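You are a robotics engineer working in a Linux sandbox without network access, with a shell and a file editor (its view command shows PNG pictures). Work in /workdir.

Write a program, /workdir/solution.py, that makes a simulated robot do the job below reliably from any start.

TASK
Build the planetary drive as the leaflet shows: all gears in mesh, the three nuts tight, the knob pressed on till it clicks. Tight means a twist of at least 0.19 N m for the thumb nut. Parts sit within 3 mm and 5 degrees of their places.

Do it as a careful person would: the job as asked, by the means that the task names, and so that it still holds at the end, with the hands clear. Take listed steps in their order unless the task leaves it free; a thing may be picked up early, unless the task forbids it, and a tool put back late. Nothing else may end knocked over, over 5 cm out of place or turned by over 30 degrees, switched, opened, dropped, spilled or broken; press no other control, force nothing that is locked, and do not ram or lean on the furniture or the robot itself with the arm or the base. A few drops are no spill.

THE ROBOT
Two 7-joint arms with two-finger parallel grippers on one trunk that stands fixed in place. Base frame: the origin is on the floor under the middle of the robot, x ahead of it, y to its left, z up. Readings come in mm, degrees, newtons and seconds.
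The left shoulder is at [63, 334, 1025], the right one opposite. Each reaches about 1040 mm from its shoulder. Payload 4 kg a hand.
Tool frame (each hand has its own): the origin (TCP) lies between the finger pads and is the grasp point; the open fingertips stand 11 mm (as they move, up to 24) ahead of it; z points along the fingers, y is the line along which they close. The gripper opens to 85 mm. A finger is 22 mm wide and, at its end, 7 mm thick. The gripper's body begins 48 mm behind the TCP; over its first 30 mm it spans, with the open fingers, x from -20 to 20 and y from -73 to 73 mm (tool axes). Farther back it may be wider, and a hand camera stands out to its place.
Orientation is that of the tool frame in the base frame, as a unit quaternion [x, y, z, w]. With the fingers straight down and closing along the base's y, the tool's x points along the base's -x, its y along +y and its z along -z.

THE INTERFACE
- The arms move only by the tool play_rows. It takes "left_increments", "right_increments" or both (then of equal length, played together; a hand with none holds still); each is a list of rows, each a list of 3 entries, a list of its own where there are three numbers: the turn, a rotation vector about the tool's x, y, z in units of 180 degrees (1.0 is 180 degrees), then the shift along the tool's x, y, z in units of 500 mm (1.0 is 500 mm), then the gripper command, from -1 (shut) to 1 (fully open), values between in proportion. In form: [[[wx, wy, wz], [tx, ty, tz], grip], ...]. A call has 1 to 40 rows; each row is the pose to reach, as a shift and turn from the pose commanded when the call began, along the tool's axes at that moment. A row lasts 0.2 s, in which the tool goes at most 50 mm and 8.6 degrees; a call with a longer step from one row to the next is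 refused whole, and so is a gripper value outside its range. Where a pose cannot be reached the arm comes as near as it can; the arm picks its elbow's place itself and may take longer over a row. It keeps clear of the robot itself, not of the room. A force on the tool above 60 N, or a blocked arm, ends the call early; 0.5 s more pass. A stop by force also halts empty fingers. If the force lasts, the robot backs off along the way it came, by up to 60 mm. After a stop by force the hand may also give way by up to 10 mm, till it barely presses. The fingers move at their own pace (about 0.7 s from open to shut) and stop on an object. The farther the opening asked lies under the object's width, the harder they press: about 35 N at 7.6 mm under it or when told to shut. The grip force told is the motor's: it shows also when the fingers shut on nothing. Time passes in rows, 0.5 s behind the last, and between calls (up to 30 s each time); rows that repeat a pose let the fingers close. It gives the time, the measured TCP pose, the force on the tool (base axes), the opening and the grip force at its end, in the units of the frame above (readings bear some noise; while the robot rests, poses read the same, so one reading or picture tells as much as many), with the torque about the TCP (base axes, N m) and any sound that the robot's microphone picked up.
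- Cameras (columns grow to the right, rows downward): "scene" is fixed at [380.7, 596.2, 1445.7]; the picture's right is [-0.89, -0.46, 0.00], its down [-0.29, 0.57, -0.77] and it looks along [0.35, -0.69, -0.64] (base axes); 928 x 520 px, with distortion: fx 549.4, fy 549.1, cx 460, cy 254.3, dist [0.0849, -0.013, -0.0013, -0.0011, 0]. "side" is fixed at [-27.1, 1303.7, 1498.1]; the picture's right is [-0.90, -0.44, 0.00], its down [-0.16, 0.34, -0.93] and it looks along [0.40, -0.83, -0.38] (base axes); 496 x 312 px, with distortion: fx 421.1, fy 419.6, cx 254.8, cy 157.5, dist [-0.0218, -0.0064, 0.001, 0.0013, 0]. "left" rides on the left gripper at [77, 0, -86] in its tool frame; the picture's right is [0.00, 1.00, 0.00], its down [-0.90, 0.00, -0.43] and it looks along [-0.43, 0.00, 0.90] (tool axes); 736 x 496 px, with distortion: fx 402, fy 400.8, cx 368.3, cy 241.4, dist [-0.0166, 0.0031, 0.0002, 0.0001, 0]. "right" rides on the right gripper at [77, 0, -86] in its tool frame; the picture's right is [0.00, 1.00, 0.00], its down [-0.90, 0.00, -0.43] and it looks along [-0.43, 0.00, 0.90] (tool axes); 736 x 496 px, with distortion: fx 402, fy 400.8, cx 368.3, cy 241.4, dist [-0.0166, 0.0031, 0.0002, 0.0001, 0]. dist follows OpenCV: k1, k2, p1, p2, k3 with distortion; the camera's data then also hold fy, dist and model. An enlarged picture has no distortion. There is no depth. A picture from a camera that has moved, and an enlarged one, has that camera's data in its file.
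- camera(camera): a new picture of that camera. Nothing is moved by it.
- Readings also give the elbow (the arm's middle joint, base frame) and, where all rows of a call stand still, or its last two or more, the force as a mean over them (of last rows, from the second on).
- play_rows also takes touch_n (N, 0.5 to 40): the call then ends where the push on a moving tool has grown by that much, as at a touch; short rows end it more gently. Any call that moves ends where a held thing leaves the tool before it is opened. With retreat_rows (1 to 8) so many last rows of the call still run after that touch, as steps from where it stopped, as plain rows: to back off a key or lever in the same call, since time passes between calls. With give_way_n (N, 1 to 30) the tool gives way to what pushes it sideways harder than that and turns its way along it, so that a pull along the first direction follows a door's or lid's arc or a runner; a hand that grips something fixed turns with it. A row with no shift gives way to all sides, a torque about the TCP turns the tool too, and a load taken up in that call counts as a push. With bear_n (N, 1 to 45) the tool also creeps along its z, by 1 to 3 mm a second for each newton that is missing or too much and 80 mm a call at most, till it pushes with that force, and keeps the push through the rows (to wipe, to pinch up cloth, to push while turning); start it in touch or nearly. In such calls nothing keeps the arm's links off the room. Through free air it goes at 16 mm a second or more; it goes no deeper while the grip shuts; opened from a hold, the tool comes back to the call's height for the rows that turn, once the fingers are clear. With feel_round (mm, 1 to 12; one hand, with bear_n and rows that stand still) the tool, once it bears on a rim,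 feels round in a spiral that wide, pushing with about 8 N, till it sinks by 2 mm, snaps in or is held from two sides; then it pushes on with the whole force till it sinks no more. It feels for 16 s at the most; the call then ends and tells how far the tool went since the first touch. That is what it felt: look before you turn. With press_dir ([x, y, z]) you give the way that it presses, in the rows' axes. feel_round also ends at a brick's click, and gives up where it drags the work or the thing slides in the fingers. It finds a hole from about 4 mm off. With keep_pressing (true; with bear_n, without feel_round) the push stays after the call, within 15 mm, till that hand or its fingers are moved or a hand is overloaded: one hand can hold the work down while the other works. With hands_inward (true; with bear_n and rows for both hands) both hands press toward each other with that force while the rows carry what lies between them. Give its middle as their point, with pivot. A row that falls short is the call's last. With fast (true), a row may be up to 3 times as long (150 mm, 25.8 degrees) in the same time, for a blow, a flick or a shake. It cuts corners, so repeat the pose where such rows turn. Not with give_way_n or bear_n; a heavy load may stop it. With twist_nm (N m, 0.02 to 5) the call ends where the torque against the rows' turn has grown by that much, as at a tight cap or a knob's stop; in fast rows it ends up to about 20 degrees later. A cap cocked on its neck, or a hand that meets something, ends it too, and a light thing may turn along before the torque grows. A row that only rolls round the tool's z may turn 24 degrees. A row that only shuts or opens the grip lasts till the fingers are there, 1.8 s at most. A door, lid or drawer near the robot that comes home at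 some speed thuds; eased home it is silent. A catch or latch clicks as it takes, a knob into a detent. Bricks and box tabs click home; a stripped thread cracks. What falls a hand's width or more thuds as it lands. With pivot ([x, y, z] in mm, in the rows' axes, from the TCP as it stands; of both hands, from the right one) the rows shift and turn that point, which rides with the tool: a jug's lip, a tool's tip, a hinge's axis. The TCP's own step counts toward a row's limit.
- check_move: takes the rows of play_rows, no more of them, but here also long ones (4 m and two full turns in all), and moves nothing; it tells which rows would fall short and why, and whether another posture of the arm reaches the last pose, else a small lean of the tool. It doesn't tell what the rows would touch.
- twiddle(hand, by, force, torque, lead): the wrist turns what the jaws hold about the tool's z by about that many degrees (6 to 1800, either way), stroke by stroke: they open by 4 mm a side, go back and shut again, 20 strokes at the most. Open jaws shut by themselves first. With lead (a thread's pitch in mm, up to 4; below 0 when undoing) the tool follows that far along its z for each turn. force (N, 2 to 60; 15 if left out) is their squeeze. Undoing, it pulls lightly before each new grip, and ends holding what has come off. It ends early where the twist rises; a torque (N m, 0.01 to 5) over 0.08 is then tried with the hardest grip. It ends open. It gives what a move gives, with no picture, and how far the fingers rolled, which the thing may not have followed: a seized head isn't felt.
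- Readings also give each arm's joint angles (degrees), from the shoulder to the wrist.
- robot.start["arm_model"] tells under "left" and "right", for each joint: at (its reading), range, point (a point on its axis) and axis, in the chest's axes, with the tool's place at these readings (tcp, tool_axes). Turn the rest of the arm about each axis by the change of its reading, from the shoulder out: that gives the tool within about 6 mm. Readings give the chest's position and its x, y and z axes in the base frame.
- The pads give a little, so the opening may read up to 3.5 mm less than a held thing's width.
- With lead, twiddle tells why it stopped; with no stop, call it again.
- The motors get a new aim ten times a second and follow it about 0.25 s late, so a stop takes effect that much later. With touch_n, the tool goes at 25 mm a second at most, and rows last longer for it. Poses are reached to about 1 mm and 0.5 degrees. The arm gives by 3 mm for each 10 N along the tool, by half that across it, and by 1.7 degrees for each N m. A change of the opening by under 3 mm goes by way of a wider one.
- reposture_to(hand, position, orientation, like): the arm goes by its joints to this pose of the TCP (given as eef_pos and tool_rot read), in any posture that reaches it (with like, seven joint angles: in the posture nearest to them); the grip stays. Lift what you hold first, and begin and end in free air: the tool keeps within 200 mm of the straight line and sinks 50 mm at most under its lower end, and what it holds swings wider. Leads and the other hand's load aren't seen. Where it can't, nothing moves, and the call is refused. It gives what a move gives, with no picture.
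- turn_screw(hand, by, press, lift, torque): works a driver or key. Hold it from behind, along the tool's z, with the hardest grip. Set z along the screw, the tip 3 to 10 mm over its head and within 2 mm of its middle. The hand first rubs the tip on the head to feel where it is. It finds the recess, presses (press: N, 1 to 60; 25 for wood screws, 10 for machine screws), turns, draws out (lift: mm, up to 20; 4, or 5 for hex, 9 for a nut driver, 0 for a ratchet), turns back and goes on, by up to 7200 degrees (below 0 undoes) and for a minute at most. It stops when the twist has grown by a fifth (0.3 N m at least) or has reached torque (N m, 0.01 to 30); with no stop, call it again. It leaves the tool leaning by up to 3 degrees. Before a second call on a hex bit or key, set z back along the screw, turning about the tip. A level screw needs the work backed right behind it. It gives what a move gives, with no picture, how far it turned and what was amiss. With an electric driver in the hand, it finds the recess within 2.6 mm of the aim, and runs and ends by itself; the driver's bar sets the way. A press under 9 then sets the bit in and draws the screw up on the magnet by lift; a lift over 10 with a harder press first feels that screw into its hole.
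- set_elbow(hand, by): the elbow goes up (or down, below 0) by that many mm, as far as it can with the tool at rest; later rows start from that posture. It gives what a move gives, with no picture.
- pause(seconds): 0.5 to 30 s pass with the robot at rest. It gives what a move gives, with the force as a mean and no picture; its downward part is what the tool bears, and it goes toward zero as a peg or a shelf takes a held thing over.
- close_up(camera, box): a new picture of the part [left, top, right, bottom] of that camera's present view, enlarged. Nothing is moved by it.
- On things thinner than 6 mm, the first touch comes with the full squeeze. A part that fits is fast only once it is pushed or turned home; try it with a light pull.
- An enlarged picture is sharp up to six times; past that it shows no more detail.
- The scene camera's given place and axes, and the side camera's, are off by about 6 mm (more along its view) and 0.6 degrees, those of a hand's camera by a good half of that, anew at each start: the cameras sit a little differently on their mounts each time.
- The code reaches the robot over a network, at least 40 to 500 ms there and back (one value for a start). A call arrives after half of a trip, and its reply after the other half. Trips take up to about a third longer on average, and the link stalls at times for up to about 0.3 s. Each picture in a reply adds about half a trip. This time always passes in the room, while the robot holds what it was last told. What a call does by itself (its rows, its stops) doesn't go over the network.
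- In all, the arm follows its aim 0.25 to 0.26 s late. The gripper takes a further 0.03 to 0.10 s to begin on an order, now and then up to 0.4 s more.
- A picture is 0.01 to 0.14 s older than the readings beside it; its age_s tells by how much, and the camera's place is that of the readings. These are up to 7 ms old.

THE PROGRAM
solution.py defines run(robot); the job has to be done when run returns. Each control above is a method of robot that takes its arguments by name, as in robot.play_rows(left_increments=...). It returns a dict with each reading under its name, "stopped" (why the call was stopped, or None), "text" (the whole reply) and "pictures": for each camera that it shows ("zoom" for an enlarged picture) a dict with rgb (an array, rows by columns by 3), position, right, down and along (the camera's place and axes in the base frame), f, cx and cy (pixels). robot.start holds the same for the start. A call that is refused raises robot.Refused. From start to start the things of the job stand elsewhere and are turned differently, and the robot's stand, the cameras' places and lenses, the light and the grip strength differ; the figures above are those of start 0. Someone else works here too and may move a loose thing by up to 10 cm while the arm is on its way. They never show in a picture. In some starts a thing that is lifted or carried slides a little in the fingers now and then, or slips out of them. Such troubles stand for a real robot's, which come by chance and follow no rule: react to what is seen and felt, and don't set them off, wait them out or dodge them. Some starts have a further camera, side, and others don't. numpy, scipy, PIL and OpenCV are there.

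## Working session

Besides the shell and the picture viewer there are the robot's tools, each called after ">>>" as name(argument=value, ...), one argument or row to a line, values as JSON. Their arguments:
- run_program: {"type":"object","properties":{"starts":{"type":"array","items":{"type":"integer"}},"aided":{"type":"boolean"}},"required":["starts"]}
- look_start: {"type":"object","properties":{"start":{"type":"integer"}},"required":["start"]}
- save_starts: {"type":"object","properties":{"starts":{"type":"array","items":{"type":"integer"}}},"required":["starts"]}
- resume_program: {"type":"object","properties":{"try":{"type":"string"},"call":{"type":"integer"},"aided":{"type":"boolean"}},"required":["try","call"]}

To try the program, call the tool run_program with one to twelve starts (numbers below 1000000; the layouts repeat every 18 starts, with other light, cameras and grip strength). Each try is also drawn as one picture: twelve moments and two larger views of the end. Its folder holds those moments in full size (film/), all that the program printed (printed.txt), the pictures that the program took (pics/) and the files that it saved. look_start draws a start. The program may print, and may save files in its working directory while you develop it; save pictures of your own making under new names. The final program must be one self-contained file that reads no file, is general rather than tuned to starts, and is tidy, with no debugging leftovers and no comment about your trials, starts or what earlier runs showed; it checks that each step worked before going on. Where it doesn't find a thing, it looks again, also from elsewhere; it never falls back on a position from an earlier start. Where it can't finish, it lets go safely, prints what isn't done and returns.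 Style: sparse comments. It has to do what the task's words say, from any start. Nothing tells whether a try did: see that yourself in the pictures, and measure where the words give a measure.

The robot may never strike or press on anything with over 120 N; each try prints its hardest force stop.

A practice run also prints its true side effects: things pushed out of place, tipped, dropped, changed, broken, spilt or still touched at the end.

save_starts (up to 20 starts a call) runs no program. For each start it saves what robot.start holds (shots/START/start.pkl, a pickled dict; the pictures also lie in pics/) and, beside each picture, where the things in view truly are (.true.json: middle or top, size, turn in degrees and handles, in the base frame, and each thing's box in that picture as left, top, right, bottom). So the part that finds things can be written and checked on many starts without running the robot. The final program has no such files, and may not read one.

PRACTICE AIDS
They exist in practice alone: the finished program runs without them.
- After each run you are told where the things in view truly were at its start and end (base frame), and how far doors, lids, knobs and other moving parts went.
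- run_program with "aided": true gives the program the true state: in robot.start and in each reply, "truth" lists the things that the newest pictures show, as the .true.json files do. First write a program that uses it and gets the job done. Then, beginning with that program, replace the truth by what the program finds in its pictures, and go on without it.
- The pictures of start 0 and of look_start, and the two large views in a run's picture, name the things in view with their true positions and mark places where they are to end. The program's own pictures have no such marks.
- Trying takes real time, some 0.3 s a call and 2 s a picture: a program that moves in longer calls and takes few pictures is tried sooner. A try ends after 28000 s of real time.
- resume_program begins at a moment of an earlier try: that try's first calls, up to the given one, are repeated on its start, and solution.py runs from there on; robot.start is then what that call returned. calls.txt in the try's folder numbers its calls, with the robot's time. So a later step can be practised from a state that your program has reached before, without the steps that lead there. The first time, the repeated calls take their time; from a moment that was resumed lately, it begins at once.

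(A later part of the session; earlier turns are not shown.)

```bash
cd /workdir && wc -l src/*.py && cat src/g_grasp.py
```

```text
  109 src/a_geometry.py
  122 src/b_shapes.py
  189 src/c_vision.py
  131 src/d_room.py
   65 src/d_zlocate.py
  340 src/e_arm.py
  247 src/f_survey.py
  205 src/g_grasp.py
  425 src/h_job.py
 1833 total
# ---------------------------------------------------------------- handling a part

HOVER, PLAY, SPIN_STEP = 60, 3.5, 15
FAIR = 0.38   # the share of its edges by which a part is recognised


@dataclass
class Grasp:
    tool: Pose      # in the part's frame
    width: float
    opening: float
    cost: float


def stack(poses):
    return np.array([pose.p for pose in poses]), np.array([pose.R for pose in poses])


def spins(pose, period=0):
    return [pose.turned(turn(a * Z), pose.p) for a in np.arange(0, 359.9, period or SPIN_STEP)]


def helix(start, about, angle):
    """The rows that turn a nut clockwise by angle, down a thread of 1 mm pitch."""
    angles = np.linspace(0, angle, int(abs(angle) / ROW_TURN) + 2)[1:]
    return [start.turned(turn(-a * Z), about) + -a / 360 * Z for a in angles]


def side_grips(shape, band, lean, standing):
    """Places (out, up) for the fingertips' middle that put a band between pads leant by lean, and their costs."""
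    half, bottom, top = band
    out, up = np.array(list(product(np.arange(-9, 10, 1.5), np.arange(bottom - 6, top + 6, 1.)))).T
    sin, cos = np.sin(np.radians(lean)), np.cos(np.radians(lean))
    along = np.linspace(bottom, top, 20) - up[:, None]
    x, z = along * sin - out[:, None] * cos, -along * cos - out[:, None] * sin
    held = np.clip(np.minimum(10.5 - abs(x), -z) / 3, 0, 1).mean(1)
    good = held * (top - bottom) > 4
    if half < shape.radius - 5 and shape is not RING:
        good &= (up - 11 * abs(sin) >= bottom + 2) & (cos > 0)
    good &= up - 11 * abs(sin) >= 2.5 if standing else out * np.sign(sin) + 11 * abs(cos) < shape.radius - 1.5
    cost = 5 * (1 - held) ** 2 + (x.mean(1) / 16) ** 2 + (z.mean(1) / 60) ** 2
    return out[good], up[good], cost[good]


def grip_families(part, standing):
    """Yields (tool axes, fingertip places, their costs, width, family) in the part's frame.

    With these grips the part can be set down standing, or else lying."""
    shape, up = part.shape, part.pose.R[2]
    for band in shape.bands[:1] if standing else shape.bands:
        if shape is RING:
            bearings = np.arange(0, 360, 2 * shape.period) + 90
        elif shape.teeth and band[0] > 20:
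            bearings = np.arange(0, 360, shape.period / 2) + 90
        else:
            bearings = np.arange(0, 360, 15) + heading(up)
        for lean in range(-48, 65, 8) if standing else np.outer((-1, 1), range(40, 141, 10)).flat:
            out, rise, cost = side_grips(shape, band, lean, standing)
            for (bearing, R), rim in product(zip(bearings, stance(bearings, lean)), (-67.6, 67.6) if shape is RING else (0,)):
                if len(cost) and R[:, 2] @ up < -0.35:
                    tips = out[:, None] * toward(bearing) + rise[:, None] * Z + rim * R[:, 1]
                    yield R, tips, cost, 2 * band[0], (lean, rim)
    if not standing and abs(up[2]) < 0.5 and shape.height < 25:
        for lean, side in product(range(-60, 61, 10), (-1, 1)):
            z = turn(lean * Z) @ unit(-up * [1, 1, 0])
            deep, off = np.array(list(product((2.5, 4, 5), (-6, -3, 0, 3, 6)))).T
            R = np.array([np.cross(side * Z, z), side * Z, z]).T
            tips = shape.height / 2 * Z + deep[:, None] * z + off[:, None] * R[:, 0]
            yield R, tips, 2 + 2 / deep + (off / 12) ** 2, shape.height, ("ends", lean)


class Hand(Arm):
    def grasps(self, part, standing=True):
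        """The best few grasps of each family that touch nothing else."""
        obstacles, options = self.obstacles(part), []
        near = [o for o in obstacles if o.distance(part.middle) < part.shape.radius + 40]
        for (R, tips, cost, width, family), play in product(grip_families(part, standing), (5, 2.5)):
            corners = np.array(list(product((-11, 11), np.outer((-1, 1), (width / 2, width / 2 + play + 7)).flat, [0])))
            gap = clearance(near, part.pose.world(tips[:, None] + corners @ R.T))
            total = np.where(gap < 1.2, np.inf, cost + 1.5 * np.exp(1.2 - gap)) + (5 - play) / 3
            best = total.argmin()
            if np.isfinite(total[best]):
                tool = Pose(tips[best] - fingertip(width) * R[:, 2], R)
                options.append((family, Grasp(tool, width, width + 2 * play, total[best])))
        for opening in {grasp.opening for _, grasp in options}:
            batch = [grasp for _, grasp in options if grasp.opening == opening]
            p, R = stack([part.pose @ grasp.tool for grasp in batch])
            costs = self.effort(p, R, opening, obstacles, 0.8) + self.effort(p + HOVER * Z, R, opening, obstacles, 1)
            for grasp, cost in zip(batch, costs):
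                grasp.cost += cost / 2
        families = {}
        for family, grasp in sorted(options, key=lambda option: option[1].cost):
            if np.isfinite(grasp.cost):
                families.setdefault(family, []).append(grasp)
        return [grasp for family in families.values() for grasp in family[:3]]

    def costs_to_put(self, part, tool, width, places, sweep=0):
        """What it costs to bring a part held by tool to each of the places, and to turn it clockwise there by sweep."""
        p, R = stack([place @ tool for place in places])
        cost = self.effort(p, R, width + 2 * PLAY, self.obstacles(part), 0.8) + self.postures(p + 50 * Z, R)[1].min(1)
        return np.max([np.roll(cost / 2, n) for n in range(1 + sweep // SPIN_STEP)], 0)

    def glance(self, part):
        """Views of a part from where the hand is."""
        return self.room.screened([self.close_up(part.middle, max(part.shape.radius, part.shape.height / 2) + 11)], part)

    def feel(self, depth, force, pace=2.):
        """Goes down by depth, or up, till the force grows. True if it went all the way."""
        path = line(self.tcp, self.tcp + -depth * Z, shift=pace)
        return self.play(path + path[-1:], touch_n=force)

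    def align(self, goal, tolerance):
        for _ in range(4):
            if norm(self.tcp.p - goal.p) > tolerance or norm(rotvec(goal.R @ self.tcp.R.T)) > 0.4:
                self.move(goal, shift=12, spin=5)

    def reach_for(self, part, grasps, sweep=0):
        """Brings the open fingers round a part, by the cheapest of the grasps to which there is a way."""
        for grasp in sorted((grasp for grasp in grasps if np.isfinite(grasp.cost)), key=lambda grasp: grasp.cost)[:10]:
            goal = part.pose @ grasp.tool
            if self.opening != grasp.opening:
                self.grip(grasp.opening)
            if self.go(goal + HOVER * Z, [goal] + helix(goal, part.pose.p, sweep)):
                break
        else:
            raise Trouble(f"the {self.side} arm finds no way to the {part.shape.name}")
        pose, score = fit(part.shape, part.pose, self.glance(part), (1.2, 0.8, 0.5), (0, 1))
        if score < 0.3 or norm(pose.p - part.pose.p) > 2:
            part.doubt = 2
            raise Trouble(f"the {part.shape.name} is no longer where it was")
        clear = max(part.top + 3 - goal.world([[x, 0, fingertip(grasp.opening)] for x in (-11, 11)])[:, 2].min(), 5)
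        self.move(goal + clear * Z, shift=15)
        if not self.play(line(goal + clear * Z, goal, shift=3) + [goal], touch_n=5) and norm(self.tcp.p - goal.p) > 2.5:
            part.doubt = 2
            raise Trouble(f"the fingers met something on their way to the {part.shape.name}")
        self.align(goal, 1.1)
        self.goal = goal
        return grasp

    def pick(self, part, grasps):
        grasp = self.reach_for(part, grasps)
        hold = self.tcp.inv() @ part.pose
        self.grip(grasp.width + 1, grasp.width - 3, 0, 0)
        if abs(self.width - grasp.width) > 3.5:
            self.grip(max(grasp.opening, self.width + 2 * PLAY))
            part.doubt = 2
            raise Trouble(f"the fingers missed the {part.shape.name}")
        self.load, self.hold = part, hold + (grasp.tool.inv().p - hold.p) * Y
        self.load_width = self.width
        self.move(self.tcp + HOVER * Z, shift=12)
        self.gauge_load()

    def twist(self, axis):
        """The torque (N m) against a clockwise turn about an upright axis."""
        return self.moment[2] + np.cross(self.tcp.p - axis, self.force)[2] / 1000

    def holds(self):
        return self.width > self.load_width / 2

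    def gauge_load(self):
        """Sees how the part sits in the fingers now."""
        part, shape = self.load, self.load.shape
        if not self.holds():
            raise Trouble(f"the {shape.name} has slipped out of the fingers")
        views = self.glance(part)
        guess = self.tcp @ self.hold
        pose, score = fit(shape, guess, views, free=(0, 1, 2))
        tilted, better = fit(shape, pose, views, (1.2, 0.7, 0.4, 0.25, 0.2))
        if better > score + 0.015 * angle_between(tilted.axis, pose.axis) - 0.02:
            pose, score = tilted, better
        if score < 0.55:
            slid = [guess.turned(turn(a * self.tcp.R[:, 1]), self.tcp.at(18)) + self.tcp.R @ (x, 0, z)
                    for a, x, z in product((-20, -10, 0, 10, 20), (-6, -3, 0, 3, 6), (-3, 0, 3, 6, 9))]
            fits = sorted((fit(shape, start, views, (2, 1.2, 0.7)) for start in slid), key=second)
            other, better = max((shaken(shape, start, views) for start, _ in fits[-3:]), key=second)
            if better > score + 0.08:
                pose, score = other, better
        if score < 0.3:
            raise Trouble(f"the {shape.name} can't be made out in the fingers")
        part.pose, self.hold = pose, self.tcp.inv() @ pose

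    def carry(self, places, rise, extra=0, sweep=0):
        """Takes the load to above the best of the places, and gives that place."""
        tool = self.hold.inv()
        cost = self.costs_to_put(self.load, tool, self.width, places, sweep) + extra
        cost += norm(rotvec(stack(places)[1] @ self.load.pose.R.T)) / 200
        for i in np.argsort(cost)[:10]:
            goal = places[i] @ tool
            if np.isfinite(cost[i]) and self.go(goal + rise * Z, [goal] + helix(goal, places[i].p, sweep)):
                return places[i]
        raise Trouble(f"the {self.load.shape.name} can't be brought to its place as it is held")

    def release(self):
        self.load = None
        self.grip(self.width - 3, self.width + 1, self.width + 2 * PLAY)

    def withdraw(self):
        """Lifts the hand clear of all that is near."""
        height = PLATE_HEIGHT + 125 if self.room.base.distance(self.tcp.p) < 90 else 100
        rise = self.room.level + height - self.tcp.p[2]
        if rise > 0:
            self.play(line(self.tcp, self.tcp + min(rise, 20) * Z, shift=6)
                      + line(self.tcp + min(rise, 20) * Z, self.tcp + rise * Z, shift=20))
```

```bash
cd /workdir && cat src/h_job.py
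```

```text
# ---------------------------------------------------------------- the job

@dataclass(frozen=True, eq=False)
class Step:
    shape: Shape
    place: np.ndarray   # of the part's foot, in the base's frame
    travel: float       # from where it meets its guide down to its seat


STEPS = ([Step(BUSH, stud, 29) for stud in STUDS] + [Step(PLANET, stud, 16) for stud in STUDS]
         + [Step(SUN, 0 * Z, 15), Step(RING, 0 * Z, 15), Step(COVER, 16.3 * Z, 18.5)]
         + [Step(NUT, stud + 21 * Z, 8) for stud in STUDS] + [Step(KNOB, 34.5 * Z, 8.5)])
OVERVIEW = ((100, 130), (400, 120), (230, 200), (100, 400), (100, 650), (400, 760), (150, 860))
ATTEMPTS, FIRST_STROKE = 14, 90
SNUG, TWISTS = 0.18, (0.28, 0.26, 0.235)   # N m; the later twists are for fingers that slip before the first


class Job:
    def __init__(self, robot):
        self.robot, self.room = robot, Room()
        self.arms = left, right = [Hand(robot, side, self.room) for side in ("left", "right")]
        left.other, right.other = right, left
        self.hands = []      # the arms that reach the work
        self.hand = None     # the one at work; it has measured the base
        self.seated, self.done = {}, []

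    # ------------ finding things

    def prepare(self):
        self.room.sketch(View(self.robot.camera(camera="scene")["pictures"]["scene"]))
        middles = {arm: self.room.bench.world([270, y, 30]) for arm, y in zip(self.arms, (530, 410))}
        self.hands = [arm for arm in self.arms if norm(middles[arm] - arm.shoulder) < 900]
        views = []
        for arm in self.hands:
            arm.other.park()
            views += arm.calibrate(middles[arm]) + self.overview(arm)
        self.take_stock(views)

    def nearest(self, point):
        return sorted(self.hands, key=lambda arm: norm(arm.shoulder - point) - 70 * (arm is self.hand))

    def overview(self, arm, shift=(0, 0)):
        points = [self.room.bench.world([*np.add(spot, shift), 0]) for spot in OVERVIEW]
        return [arm.overlook(point) for point in points if self.nearest(point)[0] is arm]

    def take_stock(self, views):
        self.room.find_base(views)
        self.room.furnish(views)
        self.room.parts = [part for part in self.room.parts if part.mounted]
        self.room.spot_parts(views)

    def survey(self):
        """Looks the whole bench over again, from new places."""
        views, self.hand = [], None
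        for arm in sorted(self.hands, key=lambda arm: arm.parked):
            arm.other.park()
            for shift in np.outer((-1, 1), 60 * toward(np.random.uniform(0, 180))[:2]):
                views += self.overview(arm, shift)
        self.take_stock(views)
        return views

    def look_round(self, point):
        return [self.hand.overlook(point + 75 * toward(self.room.bench.yaw + a)) for a in (60, 180, 300)]

    def loose(self, shape):
        return sorted((part for part in self.room.parts if part.shape is shape and not part.mounted),
                      key=lambda part: part.doubt)

    def find(self, shape):
        if not self.loose(shape):
            views = self.survey()
            self.room.spot_on_base(views, shape)
        if not self.loose(shape):
            raise Trouble(f"no {shape.name} is in sight")
        return self.loose(shape)[0]

    def examine(self, part):
        """Measures a part from close by."""
        views, radius = [], max(part.shape.radius, part.shape.height / 2) + 15
        for count in (1, 2, 3, 4):
            views.append(self.hand.look(part.middle, min(radius, 80), views))
            if count > 1:
                pose, score = locate(part.shape, part.pose, self.room.screened(views, part))
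                if score > FAIR and (count > 2 or score > 0.45 and pose.tilt < 20):
                    part.pose, part.doubt = pose.levelled(part.shape.height / 2) if pose.tilt * radius < 80 else pose, 0
                    self.room.parts = [other for other in self.room.parts
                                       if not other.doubt or part.distance(other.middle) > min(other.shape.radius / 2, 6)]
                    return
                if score < 0.35 and count > 2:
                    break
        self.room.parts.remove(part)
        self.room.spot_parts(self.look_round(part.middle), part.middle)
        for again in self.loose(part.shape):
            if again.doubt and norm((again.middle - part.middle)[:2]) < 5:
                self.room.parts.remove(again)
        raise Trouble(f"no {part.shape.name} lies where one seemed to")

    def inspect(self):
        """Measures the base afresh and gives the views of it."""
        base = self.room.base
        for _ in range(3):
            views = []
            for _ in range(2):
                views.append(self.hand.look(base.pose.at(15), 82, views, slant=35))
            screened = self.room.screened(views, base)
            pose, score = fit(BASE, base.pose, screened, (3, 2, 1.2, 0.7, 0.4, 0.25), UPRIGHT)
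            other, better = best_turn(BASE, pose, screened, UPRIGHT)
            if max(score, better) > FAIR:
                self.room.move_base(other if better > score + 0.08 else pose)
                return views
            self.room.find_base(self.look_round(base.pose.p))
        raise Trouble("the drive base can't be measured")

    def use(self, arm):
        if arm is not self.hand:
            arm.other.park()
            self.hand = arm
            self.inspect()

    def base_stayed(self):
        """Whether the base still seems to stand where it was measured."""
        mark = next((part for part in reversed(self.seated.values()) if part.shape in (RING, COVER)), self.room.base)
        pose, score = fit(mark.shape, mark.pose, self.room.screened([self.hand.picture()], mark), (2, 1.2, 0.7, 0.5), (0, 1))
        return score > 0.3 and norm(pose.p - mark.pose.p) < 1.2

    # ------------ setting parts down on the bench

    def free_spots(self, part):
        """Level places with room round them, and their costs."""
        room, radius = self.room, max(part.shape.radius, part.shape.height / 2)
        spots = grid(room.bench, (radius + 45, 120), (room.depth - 150, 800), 12).reshape(-1, 3)
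        floors = room.floor(spots[:, None] + min(radius + 8, 50) * toward(np.arange(0, 360, 45)))
        spots[:, 2] = floors[:, 0]
        things = room.furniture + [other for other in room.parts if other is not part]
        gap = np.min([thing.distance(spots + 5 * Z) for thing in things], 0) - radius
        cost = 60 / np.clip(gap, 1, 90) + np.max([norm(spots - arm.shoulder) for arm in self.hands], 0) / 200
        cost += norm(spots - part.middle) / 400 + np.where((gap < 8) | (np.ptp(floors, axis=1) > 0), np.inf, 0)
        for _ in range(5):
            if np.isfinite(cost.min()):
                yield spots[cost.argmin()], cost.min()
                cost[norm(spots - spots[cost.argmin()]) < 60] = np.inf

    def rests(self, part, tool, spots, standing):
        """Poses in which a part held by tool can be left, and their costs: lying, it should be easy to stand up."""
        R = np.eye(3) if standing else swing(unit(-tool.axis * [1, 1, 0]), Z)
        rest = Part(part.shape, Pose(-R[:, 2] * part.shape.height / 2, R))
        turned = [rest.pose.turned(turn(a * Z), np.zeros(3)) + -rest.foot * Z for a in range(0, 360, SPIN_STEP)]
        places = [pose + spot for spot, _ in spots for pose in turned]
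        cost = np.repeat([cost for _, cost in spots], len(turned))
        if not standing:
            p, R = stack(places)
            R = stance(heading(R[:, :, 2]), -42)
            cost += np.minimum(self.hand.effort(p - 15 * R[:, :, 2], R, 36, self.hand.obstacles(part), 0), 6)
        return places, cost

    def set_down(self, standing):
        arm, part = self.hand, self.hand.load
        places, cost = self.rests(part, arm.hold.inv(), list(self.free_spots(part)), standing)
        goal = arm.carry(places, 45, cost) @ arm.hold.inv()
        arm.move(goal + 14 * Z, shift=15)
        arm.feel(17, 2.5, 1.5)
        arm.release()
        part.doubt = 1
        arm.withdraw()

    def rearrange(self, part):
        """Leaves a part that can't be mounted as it lies on a free spot, standing if possible."""
        spots = list(self.free_spots(part))
        for standing, arm in product((True, False), self.nearest(part.middle)):
            self.use(arm)

            def onward(grasp):
                places, cost = self.rests(part, grasp.tool, spots, standing)
                return np.min(cost + arm.costs_to_put(part, grasp.tool, grasp.width, places))

            if spots and (standing or part.pose.tilt > 30) and self.pick(part, onward, standing):
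                return self.set_down(standing)
        for other in self.room.parts:
            if other.doubt and other.distance(part.middle) < part.shape.radius + 50:
                return self.examine(other)
        raise Trouble(f"the fingers have no room at the {part.shape.name}")

    def pick(self, part, onward, standing=True):
        """Picks a part up by the grasp that is cheapest with its onward cost. False if there is none."""
        options = []
        for pose in [part.pose] + [part.pose @ Pose(part.shape.height * Z, turn(180 * X))] * part.shape.reversible:
            part.pose = pose
            grasps = self.hand.grasps(part, standing)
            for grasp in grasps:
                grasp.cost += onward(grasp)
            options.append(((pose, grasps), min([grasp.cost for grasp in grasps], default=np.inf)))
        (part.pose, grasps), cost = min(options, key=second)
        if np.isfinite(cost):
            self.hand.pick(part, grasps)
        return np.isfinite(cost)

    # ------------ mounting

    def seat(self, step):
        """Where a part belongs; the sun and the ring are turned to mesh with the planets as they stand."""
        base, spin = self.room.base.pose, 0
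        if step.shape in (SUN, RING):
            lag = np.mean([wrap(part.pose.yaw - base.yaw, PLANET.period) / PLANET.period
                           for part in self.seated.values() if part.shape is PLANET])
            spin = (-lag if step.shape is SUN else lag + 0.5) * step.shape.period
        return (base @ Pose(step.place)).spun(spin)

    def fetch(self, step):
        """Ends with a part for this step in a hand, held so that it can be mounted."""
        for _ in range(5):
            part = self.find(step.shape)
            arms = self.nearest(part.middle)
            self.use(arms[0])
            self.examine(part)

            def onward(grasp):
                lean = np.degrees(np.arcsin(grasp.tool.R[2, 0]))
                places, sweep = spins(self.seat(step), step.shape.period), FIRST_STROKE * (step.shape is NUT)
                return self.hand.costs_to_put(part, grasp.tool, grasp.width, places, sweep).min() + ((lean - 14) / 22) ** 2

            for arm in arms:
                self.use(arm)
                if part.pose.tilt < 60 and self.pick(part, onward):
                    return part
            self.rearrange(part)
        raise Trouble(f"the {step.shape.name} won't lie so that it can be mounted")

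    def offer(self, step):
        """Holds the load just over its guide. Gives the tool's pose for the seated part."""
        arm, sweep = self.hand, FIRST_STROKE * (step.shape is NUT)
        for doubtful in (True, False):
            rise = (SUN.height if len(self.seated) > 6 else STUD.height) + 14 - step.place[2]
            place = arm.carry(spins(self.seat(step), step.shape.period), rise, sweep=sweep)
            if not doubtful or self.base_stayed():
                break
            self.inspect()
        for _ in range(2):
            arm.gauge_load()
            goal = place @ arm.hold.inv()
            arm.align(goal + (step.travel + 3) * Z, 1)
        return goal

    def slide_on(self, step, goal):
        """Lets the load down to its seat, and jiggles it where it catches. True if it got there."""
        arm = self.hand
        entry = goal + (step.travel + 3) * Z
        arm.play(line(entry, entry + -7 * Z, shift=1) + line(entry + -7 * Z, goal + -2 * Z, shift=2), touch_n=4)
        for force in (5, 8, 12):
            if arm.tcp.p[2] - goal.p[2] > 1:
                arm.feel(arm.tcp.p[2] - goal.p[2] + 2, force)
            if arm.tcp.p[2] - goal.p[2] < 2.5:
                break
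            about, most = arm.load.pose.p, np.degrees(1.6 / step.shape.radius)
            path = [arm.tcp.turned(turn(most * np.sin(t / 3) * Z), about) + t / 25 * toward(50. * t) for t in range(1, 29)]
            arm.play(path + [arm.tcp] * 2, bear_n=force / 2, press_dir=(-arm.tcp.R[2]).tolist())
        return arm.tcp.p[2] - goal.p[2] < 2.5

    def start_nut(self, step, goal):
        """Turns a nut onto its thread. True if it withstands a light pull."""
        arm = self.hand
        arm.play(line(goal + (step.travel + 3) * Z, goal, shift=0.8), touch_n=3)
        start = Pose(np.r_[goal.p[:2], arm.tcp.p[2] - 1], goal.R)
        path = helix(start, (goal @ arm.hold).p, FIRST_STROKE)
        arm.play(path + path[-1:], twist_nm=SNUG)
        return not arm.feel(4, 2.5, 0.6) and arm.holds()

    def press_knob(self, step, goal):
        """Presses the knob onto the shaft. True once it has clicked."""
        arm = self.hand
        arm.heard = ""
        arm.play(line(goal + (step.travel + 3) * Z, goal, shift=1), touch_n=3)
        for force in (6, 12, 20, 30):
            arm.feel(arm.tcp.p[2] - goal.p[2] + force / 2, force, 1)
            if "snap" in arm.heard or "click" in arm.heard:
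                return True
            if force > 10 and arm.tcp.p[2] - goal.p[2] > step.travel - 1:
                break
        return False

    def confirm(self, step, part):
        """Checks from two sides that a part sits as it should, and notes how."""
        part.mounted = True
        views, seat = self.inspect(), self.seat(step)
        pose, score = fit(step.shape, part.pose, self.room.screened(views, part), free=UPRIGHT)
        if score < 0.5:
            pose, score = max((pose, score + 0.05), locate(step.shape, part.pose, self.room.screened(views, part)), key=second)
        off, spin = seat.local(pose.p), wrap(pose.yaw - seat.yaw, step.shape.period or 1e-6)
        highest = step.travel if step.shape is NUT else 2
        if score < 0.3 or pose.tilt > 4 or norm(off[:2]) > 2 or not -2 < off[2] < highest or abs(spin) > 4:
            part.mounted, part.doubt = False, 1
            raise Trouble(f"the {step.shape.name} doesn't sit right")
        part.pose, self.seated[step] = pose, part

    def mount(self, step):
        part = self.fetch(step)
        insert = {NUT: self.start_nut, KNOB: self.press_knob}.get(step.shape, self.slide_on)
        for _ in range(3):
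            if insert(step, self.offer(step)):
                self.hand.release()
                self.hand.withdraw()
                part.pose = part.pose.levelled()
                return self.confirm(step, part)
            self.hand.withdraw()
            self.inspect()
        raise Trouble(f"the {step.shape.name} won't go on")

    def take_nut(self, nut):
        """Brings the fingers round a started nut, so that they can turn it far. Gives that sweep."""
        options, width = {}, 2 * NUT.radius
        for arm, lean, sweep in product(self.hands, range(0, 49, 8), (150, 120, 90, 60)):
            out, up, cost = side_grips(NUT, NUT.bands[0], lean, True)
            R, best = stance(0, lean), (cost + abs(out) / 20).argmin()
            tool = Pose(out[best] * X + up[best] * Z - fingertip(width) * R[:, 2], R)
            costs = arm.costs_to_put(nut, tool, width + 2, spins(nut.pose), sweep)
            costs += cost[best] + 200 / sweep + lean / 40 + 0.3 * (arm is not self.hand)
            options.setdefault((arm, sweep), []).extend(
                Grasp(spin @ tool, width, width + 9, cost) for spin, cost in zip(spins(Pose(np.zeros(3))), costs))
        arm, sweep = min(options, key=lambda key: min(grasp.cost for grasp in options[key]))
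        self.use(arm)
        arm.reach_for(nut, options[arm, sweep], sweep)
        return sweep

    def pull_up(self, start, axis, twist):
        """Turns a gripped nut on in small steps. True once it steadily resists with that twist."""
        arm = self.hand
        for _ in range(16):
            goal = start.turned(turn(-3.5 * Z), axis) + 0.3 * arm.force
            arm.play([goal] * 2, start=start)
            start, readings = goal, [arm.twist(axis)]
            while np.mean(readings) > twist:
                if len(readings) == 3:
                    return True
                arm.read(self.robot.pause(seconds=0.5))
                readings.append(arm.twist(axis))
        return False

    def tighten(self, step):
        """Runs a nut down stroke by stroke and pulls it tight."""
        nut = self.seated[step]
        sweep = self.take_nut(nut)
        arm, axis = self.hand, nut.pose.p
        start, wide = arm.goal, arm.opening
        height, twists, snug, tight = axis[2] - self.seat(step).p[2], list(TWISTS), False, False
        for _ in range(int((height + 1.5) * 360 / sweep) + 2 * len(twists)):
            arm.play([start] * 5, openings=[wide, wide - 7, 0, 0, 0])
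            if snug:
                snug, tight = False, self.pull_up(start, axis, twists.pop(0))
            else:
                stroke = helix(start, axis, sweep)
                snug = not arm.play(stroke + stroke[-1:], start=start, twist_nm=SNUG)
            if tight or not twists:
                break
            turned = norm(rotvec(arm.tcp.R @ start.R.T))
            sunk = np.clip(height, 0, turned / 360)
            start, height = start + -sunk * Z, height - sunk
            arm.opening = wide
            arm.play([arm.tcp] * 3 + helix(start, axis, turned)[-2::-1] + [start])
        arm.grip(wide)
        arm.withdraw()
        views, seat = self.room.screened(self.inspect(), nut), self.seat(step)
        nut.pose, _ = max((fit(NUT, seat + rise * Z, views, free=UPRIGHT) for rise in range(8)), key=second)
        if not tight or nut.pose.p[2] - seat.p[2] > 2:
            raise Trouble("the thumb nut is not tight")

    # ------------ the whole

    def recover(self):
        """After trouble: gets the hand free and clear, and looks for what it has lost."""
        arm = self.hand
        if arm:
            arm.read(self.robot.pause(seconds=2))
            lost = arm.load if arm.load and not arm.holds() else None
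            if lost:
                self.room.parts.remove(lost)
                arm.load = None
            arm.withdraw()
            if arm.load:
                self.set_down(standing=arm.hold.axis[2] < -0.4)
            if lost:
                views = self.look_round(lost.middle * [1, 1, 0] + self.room.level * Z)
                self.room.spot_parts(views, lost.middle)
                if self.room.base.distance(lost.middle) < 80:
                    self.room.spot_on_base(views, lost.shape)

    def carry_out(self, step):
        if step not in self.seated:
            self.mount(step)
        if step.shape is NUT:
            self.tighten(step)
        self.done.append(step)

    def persist(self, task, *args):
        for attempt in range(ATTEMPTS):
            try:
                if attempt:
                    self.recover()
                return task(*args)
            except (Trouble, self.robot.Refused) as trouble:
                print(f"Setback: {trouble}.")
        raise Trouble("too many setbacks")

    def build(self):
        self.persist(self.prepare)
        for step in STEPS:
            self.persist(self.carry_out, step)

    def finish(self):
        """Lets go of anything still held, on whatever is beneath it, and takes the hands clear."""
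        for arm in self.hands:
            if arm.load:
                arm.feel(250, 3, 4)
                arm.release()
                arm.withdraw()
            arm.park()


def run(robot):
    job = Job(robot)
    for task in (job.build, job.finish):
        try:
            task()
        except (Trouble, robot.Refused) as trouble:
            print(f"Stopped: {trouble}.")
    left = [step.shape.name for step in STEPS if step not in job.done]
    print("Not done: " + ", ".join(left) + "." if left else "The planetary drive is built.")
```

```bash
cd /workdir && cat src/a_geometry.py src/b_shapes.py src/d_room.py src/d_zlocate.py
```

```text
"""Builds the planetary drive: bushes, planets, sun, ring, cover, thumb nuts, knob."""
from copy import copy
from dataclasses import dataclass, field, replace
from functools import cached_property
from itertools import combinations, product
from operator import itemgetter

import cv2
import numpy as np
from scipy.ndimage import binary_fill_holes
from scipy.optimize import least_squares
from scipy.spatial.transform import Rotation

# Lengths are in mm, angles in degrees, forces in N.
X, Y, Z = np.eye(3)
second = itemgetter(1)


class Trouble(Exception):
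    """A step did not go as planned."""


def norm(v):
    return np.linalg.norm(v, axis=-1)


def unit(v):
    v = np.asarray(v, float)
    return v / np.maximum(norm(v), 1e-9)[..., None]


def turn(rotvec):
    return Rotation.from_rotvec(np.asarray(rotvec, float), degrees=True).as_matrix()


def rotvec(R):
    return Rotation.from_matrix(R).as_rotvec(degrees=True)


def wrap(angle, period=360):
    return (angle + period / 2) % period - period / 2


def heading(v):
    return np.degrees(np.arctan2(v[..., 1], v[..., 0]))


def toward(angle):
    a = np.radians(angle)
    return np.stack([np.cos(a), np.sin(a), np.zeros_like(a)], -1)


def angle_between(a, b):
    return np.degrees(np.arctan2(norm(np.cross(a, b)), np.sum(a * b, -1)))


def swing(a, b):
    """The shortest turn from direction a to direction b."""
    axis = np.cross(a, b)
    if norm(axis) < 1e-9:
        axis = np.cross(a, X if abs(a[0]) < 0.9 else Y)
    return turn(unit(axis) * angle_between(a, b))


@dataclass(frozen=True, eq=False)
class Pose:
    p: np.ndarray
    R: np.ndarray = field(default_factory=lambda: np.eye(3))

    def __matmul__(self, other):
        return Pose(self.p + self.R @ other.p, self.R @ other.R)

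    def __add__(self, shift):
        return Pose(self.p + shift, self.R)

    def inv(self):
        return Pose(-self.R.T @ self.p, self.R.T)

    def world(self, points):
        return np.asarray(points) @ self.R.T + self.p

    def local(self, points):
        return (np.asarray(points) - self.p) @ self.R

    def turned(self, R, about):
        return Pose(about + R @ (self.p - about), R @ self.R)

    def spun(self, angle):
        return Pose(self.p, self.R @ turn(angle * Z))

    def levelled(self, height=0):
        return self.turned(swing(self.axis, Z), self.at(height))

    def at(self, height):
        return self.p + height * self.axis

    @property
    def axis(self):
        return self.R[:, 2]

    @property
    def tilt(self):
        return angle_between(self.axis, Z)

    @property
    def yaw(self):
        return heading(self.levelled().R[:, 0])


# ---------------------------------------------------------------- the parts

@dataclass(frozen=True, eq=False)
class Shape:
    """A turned part; z runs up its axis from its foot."""
    name: str
    tint: str
    solids: tuple             # (bore radius, outer radius, bottom, top)
    rims: tuple               # circular edges: (radius, z, fillet)
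    walls: tuple = ()         # cylinders seen in outline: (radius, bottom, top)
    teeth: int = 0            # a tooth lies on +x
    flank: tuple = ()         # (radius, half thickness) along a tooth
    trio: "Shape" = None      # repeated at the three studs
    bands: tuple = ()         # where to grip, the first one for mounting: (half width, bottom, top)
    reversible: bool = False  # either face may be up

    @property
    def radius(self):
        return max(s[1] for s in self.solids)

    @property
    def height(self):
        return max(s[3] for s in self.solids)

    @property
    def period(self):
        return 360 / self.teeth if self.teeth else 120 if self.trio else 0

    @cached_property
    def hulls(self):
        """The corners of convex pieces that make up the shape."""
        pieces = []
        for bore, outer, *ends in self.solids:
            arcs = np.arange(0, 360, 20)[:, None] + [0, 10, 20] if bore > 20 else [np.linspace(0, 360, int(16 + outer / 2))]
            pieces += [np.vstack([r * toward(arc) + z * Z for r, z in product((outer, bore)[:1 + (bore > 20)], ends)])
                       for arc in arcs]
        return pieces


STUDS = 40.5 * toward(np.array([0., 120, 240]))
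PLATE_HEIGHT, BOARD_HEIGHT = 58, 8

STUD = Shape("stud", "grey", ((0, 3, 0, 29),), ((2.75, 0, 0), (1.95, 28.7, 0)), ((2.85, 1, 27.5),))
BASE = Shape("drive base", "grey", ((0, 79, -PLATE_HEIGHT, -0.7), (0, 4, 0, 10.5)),
             ((78.9, -0.7, 0), (3.85, 0, 0), (3.85, 9.7, 0)), ((3.9, 1, 8.5),), trio=STUD)
BUSH = Shape("brass bush", "yellow", ((3.3, 7, 0, 16),),
             ((6.95, 0.3, 0), (6.95, 15.7, 0), (4, 0, 0), (4, 16, 0)), ((6.9, 1, 15),),
             bands=((7, 0, 16),), reversible=True)
PLANET = Shape("planet gear", "blue", ((7.2, 25.2, 0, 15),),
               ((7.2, 0.8, 0), (7.2, 14.2, 0), (8, 0, 0), (8, 15, 0), (18.85, 0, 0), (18.85, 15, 0)),
               teeth=15, flank=((19.3, 2.55), (21.3, 2.5), (23, 1.85), (25, 0.7)),
               bands=((25, 0, 15),), reversible=True)
SUN = Shape("sun gear", "yellow", ((0, 20.7, 0, 15), (0, 5.2, 15, 34.5), (0, 3.8, 34.5, 43)),
            ((14.4, 0, 0), (14.4, 15, 0), (5.15, 15, 0), (5.2, 34.2, 0), (3.75, 42.4, 0)),
            ((5.2, 17, 33.5), (3.75, 35.5, 42)),
            teeth=12, flank=((14.8, 2.3), (17, 2.4), (18.5, 1.9), (20.5, 0.8)), bands=((5.2, 16, 34), (20.5, 0, 15)))
RING = Shape("ring gear", "red", ((60.3, 75.6, 0, 15),), ((75.6, 0.3, 0), (75.6, 14.7, 0)),
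             teeth=42, flank=((60.6, 1.1), (66.2, 3.9)), bands=((7.6, 0, 15),), reversible=True)
EYE = Shape("eye", "dark", (), ((3.9, 4.5, 0), (6, 4.5, 0)))
COVER = Shape("gear cover", "dark", ((11, 70, 0, 4.3), (5.8, 10.8, 0, 16.5)),
              ((70, 4.3, 0), (10.85, 5, 0), (10.85, 16, 0), (5.7, 15.8, 0)), ((10.8, 5.5, 15.5),),
              trio=EYE, bands=((10.8, 4.3, 16.5),))
NUT = Shape("thumb nut", "grey", ((3.3, 7, 0, 5), (3.3, 12.2, 5, 14)),
            ((7, 0, 0), (4, 0, 0), (3.25, 0.7, 0), (12.3, 5.3, 0), (12.1, 13.9, 0), (7, 14, 0), (4, 14, 0),
             (3.35, 13.3, 0)), ((7, 0.5, 4.5), (12.3, 5.5, 13.5)), bands=((12.4, 5, 14),))
KNOB = Shape("hand knob", "dark", ((4.2, 12.8, 0, 8), (0, 12.8, 8, 17), (0, 11, 17, 20)),
             ((12.9, 0.3, 0), (4.8, 0, 0), (12.95, 9.6, 0), (9.85, 17, 3)), ((12.9, 1, 17),), bands=((12.9, 0, 17),))
KIT = {RING: 1, COVER: 1, PLANET: 3, SUN: 1, BUSH: 3, KNOB: 1, NUT: 3}


def inside(shape, points, skin=0.15):
    r, z = np.hypot(points[..., 0], points[..., 1]), points[..., 2]
    hit = np.zeros(r.shape, bool)
    for bore, outer, bottom, top in shape.solids:
        hit |= (r > bore + skin if bore else True) & (r < outer - skin) & (z > bottom + skin) & (z < top - skin)
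    if shape.teeth:
        radii, halves = np.transpose(shape.flank)
        off = r * np.radians(abs(wrap(heading(points), shape.period)))
        hit &= (r < radii[0] - 0.7) | (r > radii[-1] + 0.7) | (off < np.interp(r, radii, halves) - skin)
    return hit


def outline(shape, eye):
    """Points and tangents of the edges seen from eye, all in the shape's frame."""
    points, tangents = [], []
    for r, z, fillet in shape.rims:
        out = toward(np.linspace(0, 360, int(20 + 12 * r ** 0.5), endpoint=False))
        rim = r * out + z * Z
        if fillet:
            sight = eye - rim
            normal = unit(sight[:, 2:] * out - np.sum(sight * out, 1)[:, None] * Z) * np.sign(sight[:, 2:])
            keep = normal[:, 2] > 0
            points.append((rim + fillet * normal)[keep])
            tangents.append(unit(np.cross(sight, normal))[keep])
        else:
            points.append(rim)
            tangents.append(np.cross(Z, out))
    for (r, bottom, top), side in product(shape.walls, (-1, 1)):
        if norm(eye[:2]) > 1.2 * r:
            out = toward(heading(eye) + side * np.degrees(np.arccos(r / norm(eye[:2]))))
            heights = np.linspace(bottom, top, int(1.2 * (top - bottom) * norm(unit(eye)[:2])) + 1)
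            points.append(r * out + heights[:, None] * Z)
            tangents.append(np.tile(Z, (len(heights), 1)))
    if shape.teeth:
        radii, halves = np.transpose(shape.flank)
        out = toward(np.arange(shape.teeth) * shape.period)
        across = np.cross(Z, out)
        for r, side, z in product(np.linspace(radii[0] + 0.6, radii[-1] - 0.6, 3), (-1, 1), (1.5, 13.5)):
            low, half, high = np.interp([r - 0.5, r, r + 0.5], radii, halves)
            points.append(r * out + side * half * across + z * Z)
            tangents.append(unit(out + side * (high - low) * across))
    labels = np.concatenate([np.full(len(p), i) for i, p in enumerate(points)])
    points, tangents = np.vstack(points), np.vstack(tangents)
    rays = points[:, None] + unit(eye - points)[:, None] * np.geomspace(0.5, 40, 14)[:, None]
    seen = ~inside(shape, rays).any(1)
    points, tangents, labels = points[seen], tangents[seen], labels[seen]
    for stud in STUDS if shape.trio else ():
        p, t, l = outline(shape.trio, eye - stud)
        points, tangents, labels = np.vstack([points, p + stud]), np.vstack([tangents, t]), np.r_[labels, l + 100]
    return points, tangents, labels


# ---------------------------------------------------------------- obstacles

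def signed(*gaps):
    """Distance to a solid, from the gaps to its faces."""
    return np.sqrt(sum(np.maximum(g, 0) ** 2 for g in gaps)) + np.minimum(np.maximum.reduce(gaps), 0)


@dataclass(eq=False)
class Box:
    pose: Pose
    low: tuple
    high: tuple
    slope: float = 90   # of the face at low x

    def distance(self, points):
        local = self.pose.local(points)
        x, y, z = np.moveaxis(np.maximum(self.low - local, local - self.high), -1, 0)
        if self.slope < 90:
            a = np.radians(self.slope)
            return signed(y, np.maximum.reduce([x, z, (local - self.low) @ [-np.sin(a), 0, np.cos(a)]]))
        return signed(x, y, z)

    def hulls(self):
        local = np.array(list(product(*np.linspace(self.low, self.high, 8).T)))
        local[:, 0] = np.maximum(local[:, 0], self.low[0] + (local[:, 2] - self.low[2]) / np.tan(np.radians(self.slope)))
        return [self.pose.world(local)]


@dataclass(eq=False)
class Balls:
    centres: np.ndarray
    radii: np.ndarray

    def distance(self, points):
        return np.minimum.reduce([norm(points - c) - r for c, r in zip(self.centres, self.radii)])


@dataclass(eq=False)
class Part:
    shape: Shape
    pose: Pose
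    doubt: float = 0
    mounted: bool = False

    @property
    def middle(self):
        return self.pose.at(self.shape.height / 2)

    def distance(self, points):
        local = self.pose.local(points)
        pieces = [(local, self.shape)] + [(local - stud, self.shape.trio) for stud in STUDS if self.shape.trio]
        gaps = []
        for p, shape in pieces:
            r, z = np.hypot(p[..., 0], p[..., 1]), p[..., 2]
            for bore, outer, bottom, top in shape.solids:
                gaps.append(signed(np.maximum(bore - r, r - outer) if bore > 20 else r - outer,
                                   np.maximum(bottom - z, z - top)))
        return np.minimum.reduce(gaps) - self.doubt

    def hides(self, eye, points, margin=0.8):
        start, hit = self.pose.local(points), False
        way = self.pose.local(eye) - start + 1e-9
        closest = -np.sum(start[..., :2] * way[..., :2], -1) / norm(way[..., :2]) ** 2
        for bore, outer, *ends in self.shape.solids:
            enter, leave = np.sort([(z - start[..., 2]) / way[..., 2] for z in ends], 0).clip(0, 1)
            r = norm(start[..., :2] + np.array([enter, leave, closest.clip(enter, leave)])[..., None] * way[..., :2])
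            hit |= (leave > enter) & (r.min(0) < outer + margin) & (r.max(0) > bore - margin)
        return hit

    def hulls(self):
        return [self.pose.world(hull) for hull in self.shape.hulls]

    @property
    def foot(self):
        return np.vstack(self.hulls())[:, 2].min()

    @property
    def top(self):
        return np.vstack(self.hulls())[:, 2].max()


def clearance(obstacles, centres, radii=0):
    """The least gap between the obstacles and the balls along the last but one axis of centres."""
    gaps = np.full(centres.shape[:-2], 100.)
    flat = centres.reshape(-1, 3)
    middle = (flat.min(0) + flat.max(0)) / 2
    spread = norm(flat - middle).max() + np.max(radii)
    for obstacle in obstacles:
        if obstacle.distance(middle) < spread + 100:
            gaps = np.minimum(gaps, (obstacle.distance(centres) - radii).min(-1))
    return gaps


def fingertip(opening):
    """How far the fingertips stand ahead of the TCP."""
    return np.sqrt(57.15 ** 2 - (opening / 2 - 5.6) ** 2) - 32.8


def hand_balls(opening):
    """Rows of (x, y, z, radius) that cover the hand in the tool frame, with more margin far from the tips."""
    y, tip = opening / 2, fingertip(opening)
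    half = [(x, y + dy, tip - 0.3, 0.3) for x in (-10.7, 0, 10.7) for dy in (0.3, 6.7)]
    half += [(x, y + 3.5, tip - dz, 3.7) for x in (-7.5, 0, 7.5) for dz in (3.7, 11, 19, 28)]
    half += [(0, y + 7, tip - dz, 7.5) for dz in (12, 22, 32)]
    half += [(x, y + dy, tip - dz, 11) for x in (-7, 7) for dy, dz in ((8, 44), (23, 50))]
    half += [(0, 42 + y / 2, -45 - y / 3, 19), (0, 56 + y / 5, -64 - y / 3, 19), (0, 16, -68, 27)]
    half += [(-42, 7, -93, 19), (-42, 7, -108, 19), (81, 12, -98, 23), (62, 32, -151, 22), (62, 11, -151, 22)]
    whole = [(0, 0, -115, 46), (0, 0, -160, 46), (0, 0, -210, 48), (0, 0, -260, 56), (0, 0, -310, 64)]
    return np.array(half + [(x, -y, z, r) for x, y, z, r in half] + whole)


@dataclass
class Fingers:
    tool: Pose
    opening: float

    def hides(self, eye, points):
        y, tip = self.opening / 2, fingertip(self.opening)
        blocks = [((-12.5, y - 0.5, tip - 40), (12.5, y + 14, tip + 2)), ((-22, y - 2, -100), (22, y + 36, tip - 35)),
                  ((-22, y + 10, -100), (22, 80, tip - 55)), ((-22, -1, -100), (22, 45, -46))]
        hit = False
        for mirror in ([1, 1, 1], [1, -1, 1]):
            start = self.tool.local(eye) * mirror
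            pace = 1 / (self.tool.local(points) * mirror - start + 1e-9)
            for low, high in blocks:
                a, b = (low - start) * pace, (high - start) * pace
                enter, leave = np.minimum(a, b).max(-1), np.maximum(a, b).min(-1)
                hit |= (enter < leave) & (enter < 1) & (leave > 0)
        return hit


# ---------------------------------------------------------------- how a part lies

SHRINK = 4


def attitudes(shape):
    most = 45 if shape.radius > 30 else 90 if shape.reversible else 180
    return [turn(tilt * toward(bearing)) for tilt in range(0, most + 1, 15)
            for bearing in np.linspace(0, 360, 1 + int(23 * np.sin(np.radians(tilt))), endpoint=False)]


def patch_map(view, shape):
    """For a shrunk picture: +1 where it has the shape's tint, -1 where it has another."""
    vote = 2 * view.tints[shape.tint].astype(np.float32) - view.tints["any"]
    return cv2.resize(vote, tuple(view.size // SHRINK), interpolation=cv2.INTER_AREA)


def rough_poses(shape, guess, views):
    """Poses near guess that cover the patches of the shape's tint: the upright one, then the best first."""
    guess = Part(shape, guess)
    shifts = np.array(list(product(np.arange(-10, 11), np.arange(-10, 11), (-8, -4, 0, 4, 8))), float)
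    maps, found = [patch_map(view, shape) for view in views], []
    for R in attitudes(shape):
        part = Part(shape, Pose(guess.middle - R[:, 2] * shape.height / 2, R))
        part.pose += (guess.foot - part.foot) * Z
        total = 0
        for view, patches in zip(views, maps):
            mask = view.silhouette(part.hulls()[shape is COVER:], SHRINK)
            x, y, w, h = cv2.boundingRect(mask)
            if w:
                response = cv2.matchTemplate(np.pad(patches, 40), mask[y:y + h, x:x + w].astype(np.float32), cv2.TM_CCORR)
                moves = (view.project(part.middle + shifts) - view.project(part.middle)) / SHRINK
                total += sample(response, moves[None] + [x + 40, y + 40])[0] / view.scale(guess.middle) ** 2
        found.append((part.pose + shifts[np.argmax(total)], np.max(total)))
    return [pose for pose, _ in found[:1] + sorted(found[1:], key=second, reverse=True)]


def best_turn(shape, pose, views, free=FREE):
    """Fits a shape whose turn about its own axis is unknown."""
    if shape.period:
        turns = np.linspace(0, shape.period, 5 if shape.teeth else 24, endpoint=False)
        pose, _ = max((fit(shape, pose.spun(yaw), views, (1.5, 1, 0.6), free) for yaw in turns), key=second)
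    return fit(shape, pose, views, (0.8, 0.5, 0.3, 0.2), free)


def shaken(shape, pose, views):
    """The best fit from pose and from poses a little off it."""
    middle = pose.at(shape.height / 2)
    starts = [pose.turned(turn(pose.R @ toward(a) * 110 / shape.radius), middle) for a in range(0, 360, 60)]
    starts += [pose + way * pose.axis for way in (-1.5, 0, 1.5)]
    return max((fit(shape, start, views, (1.2, 0.8, 0.5, 0.3, 0.2)) for start in starts), key=second)


def locate(shape, guess, views):
    """The pose of a part that lies near guess, any way up, and the share of its edges found there."""
    large, fits = shape.radius > 30, []
    for start in [guess] + rough_poses(shape, guess, views)[:20 if shape.period else 80]:
        if large or not shape.teeth:
            start, _ = fit(replace(shape, teeth=0, trio=None), start, views, (5, 3, 1.8, 1.2, 0.8)[0 if large else 2:])
        fits.append(best_turn(shape, start, views))
        if shape.period and fits[-1][1] > (0.65 if large else 0.5):
            break
    return max((shaken(shape, pose, views) for pose, _ in sorted(fits, key=second)[-4:]), key=second)
```

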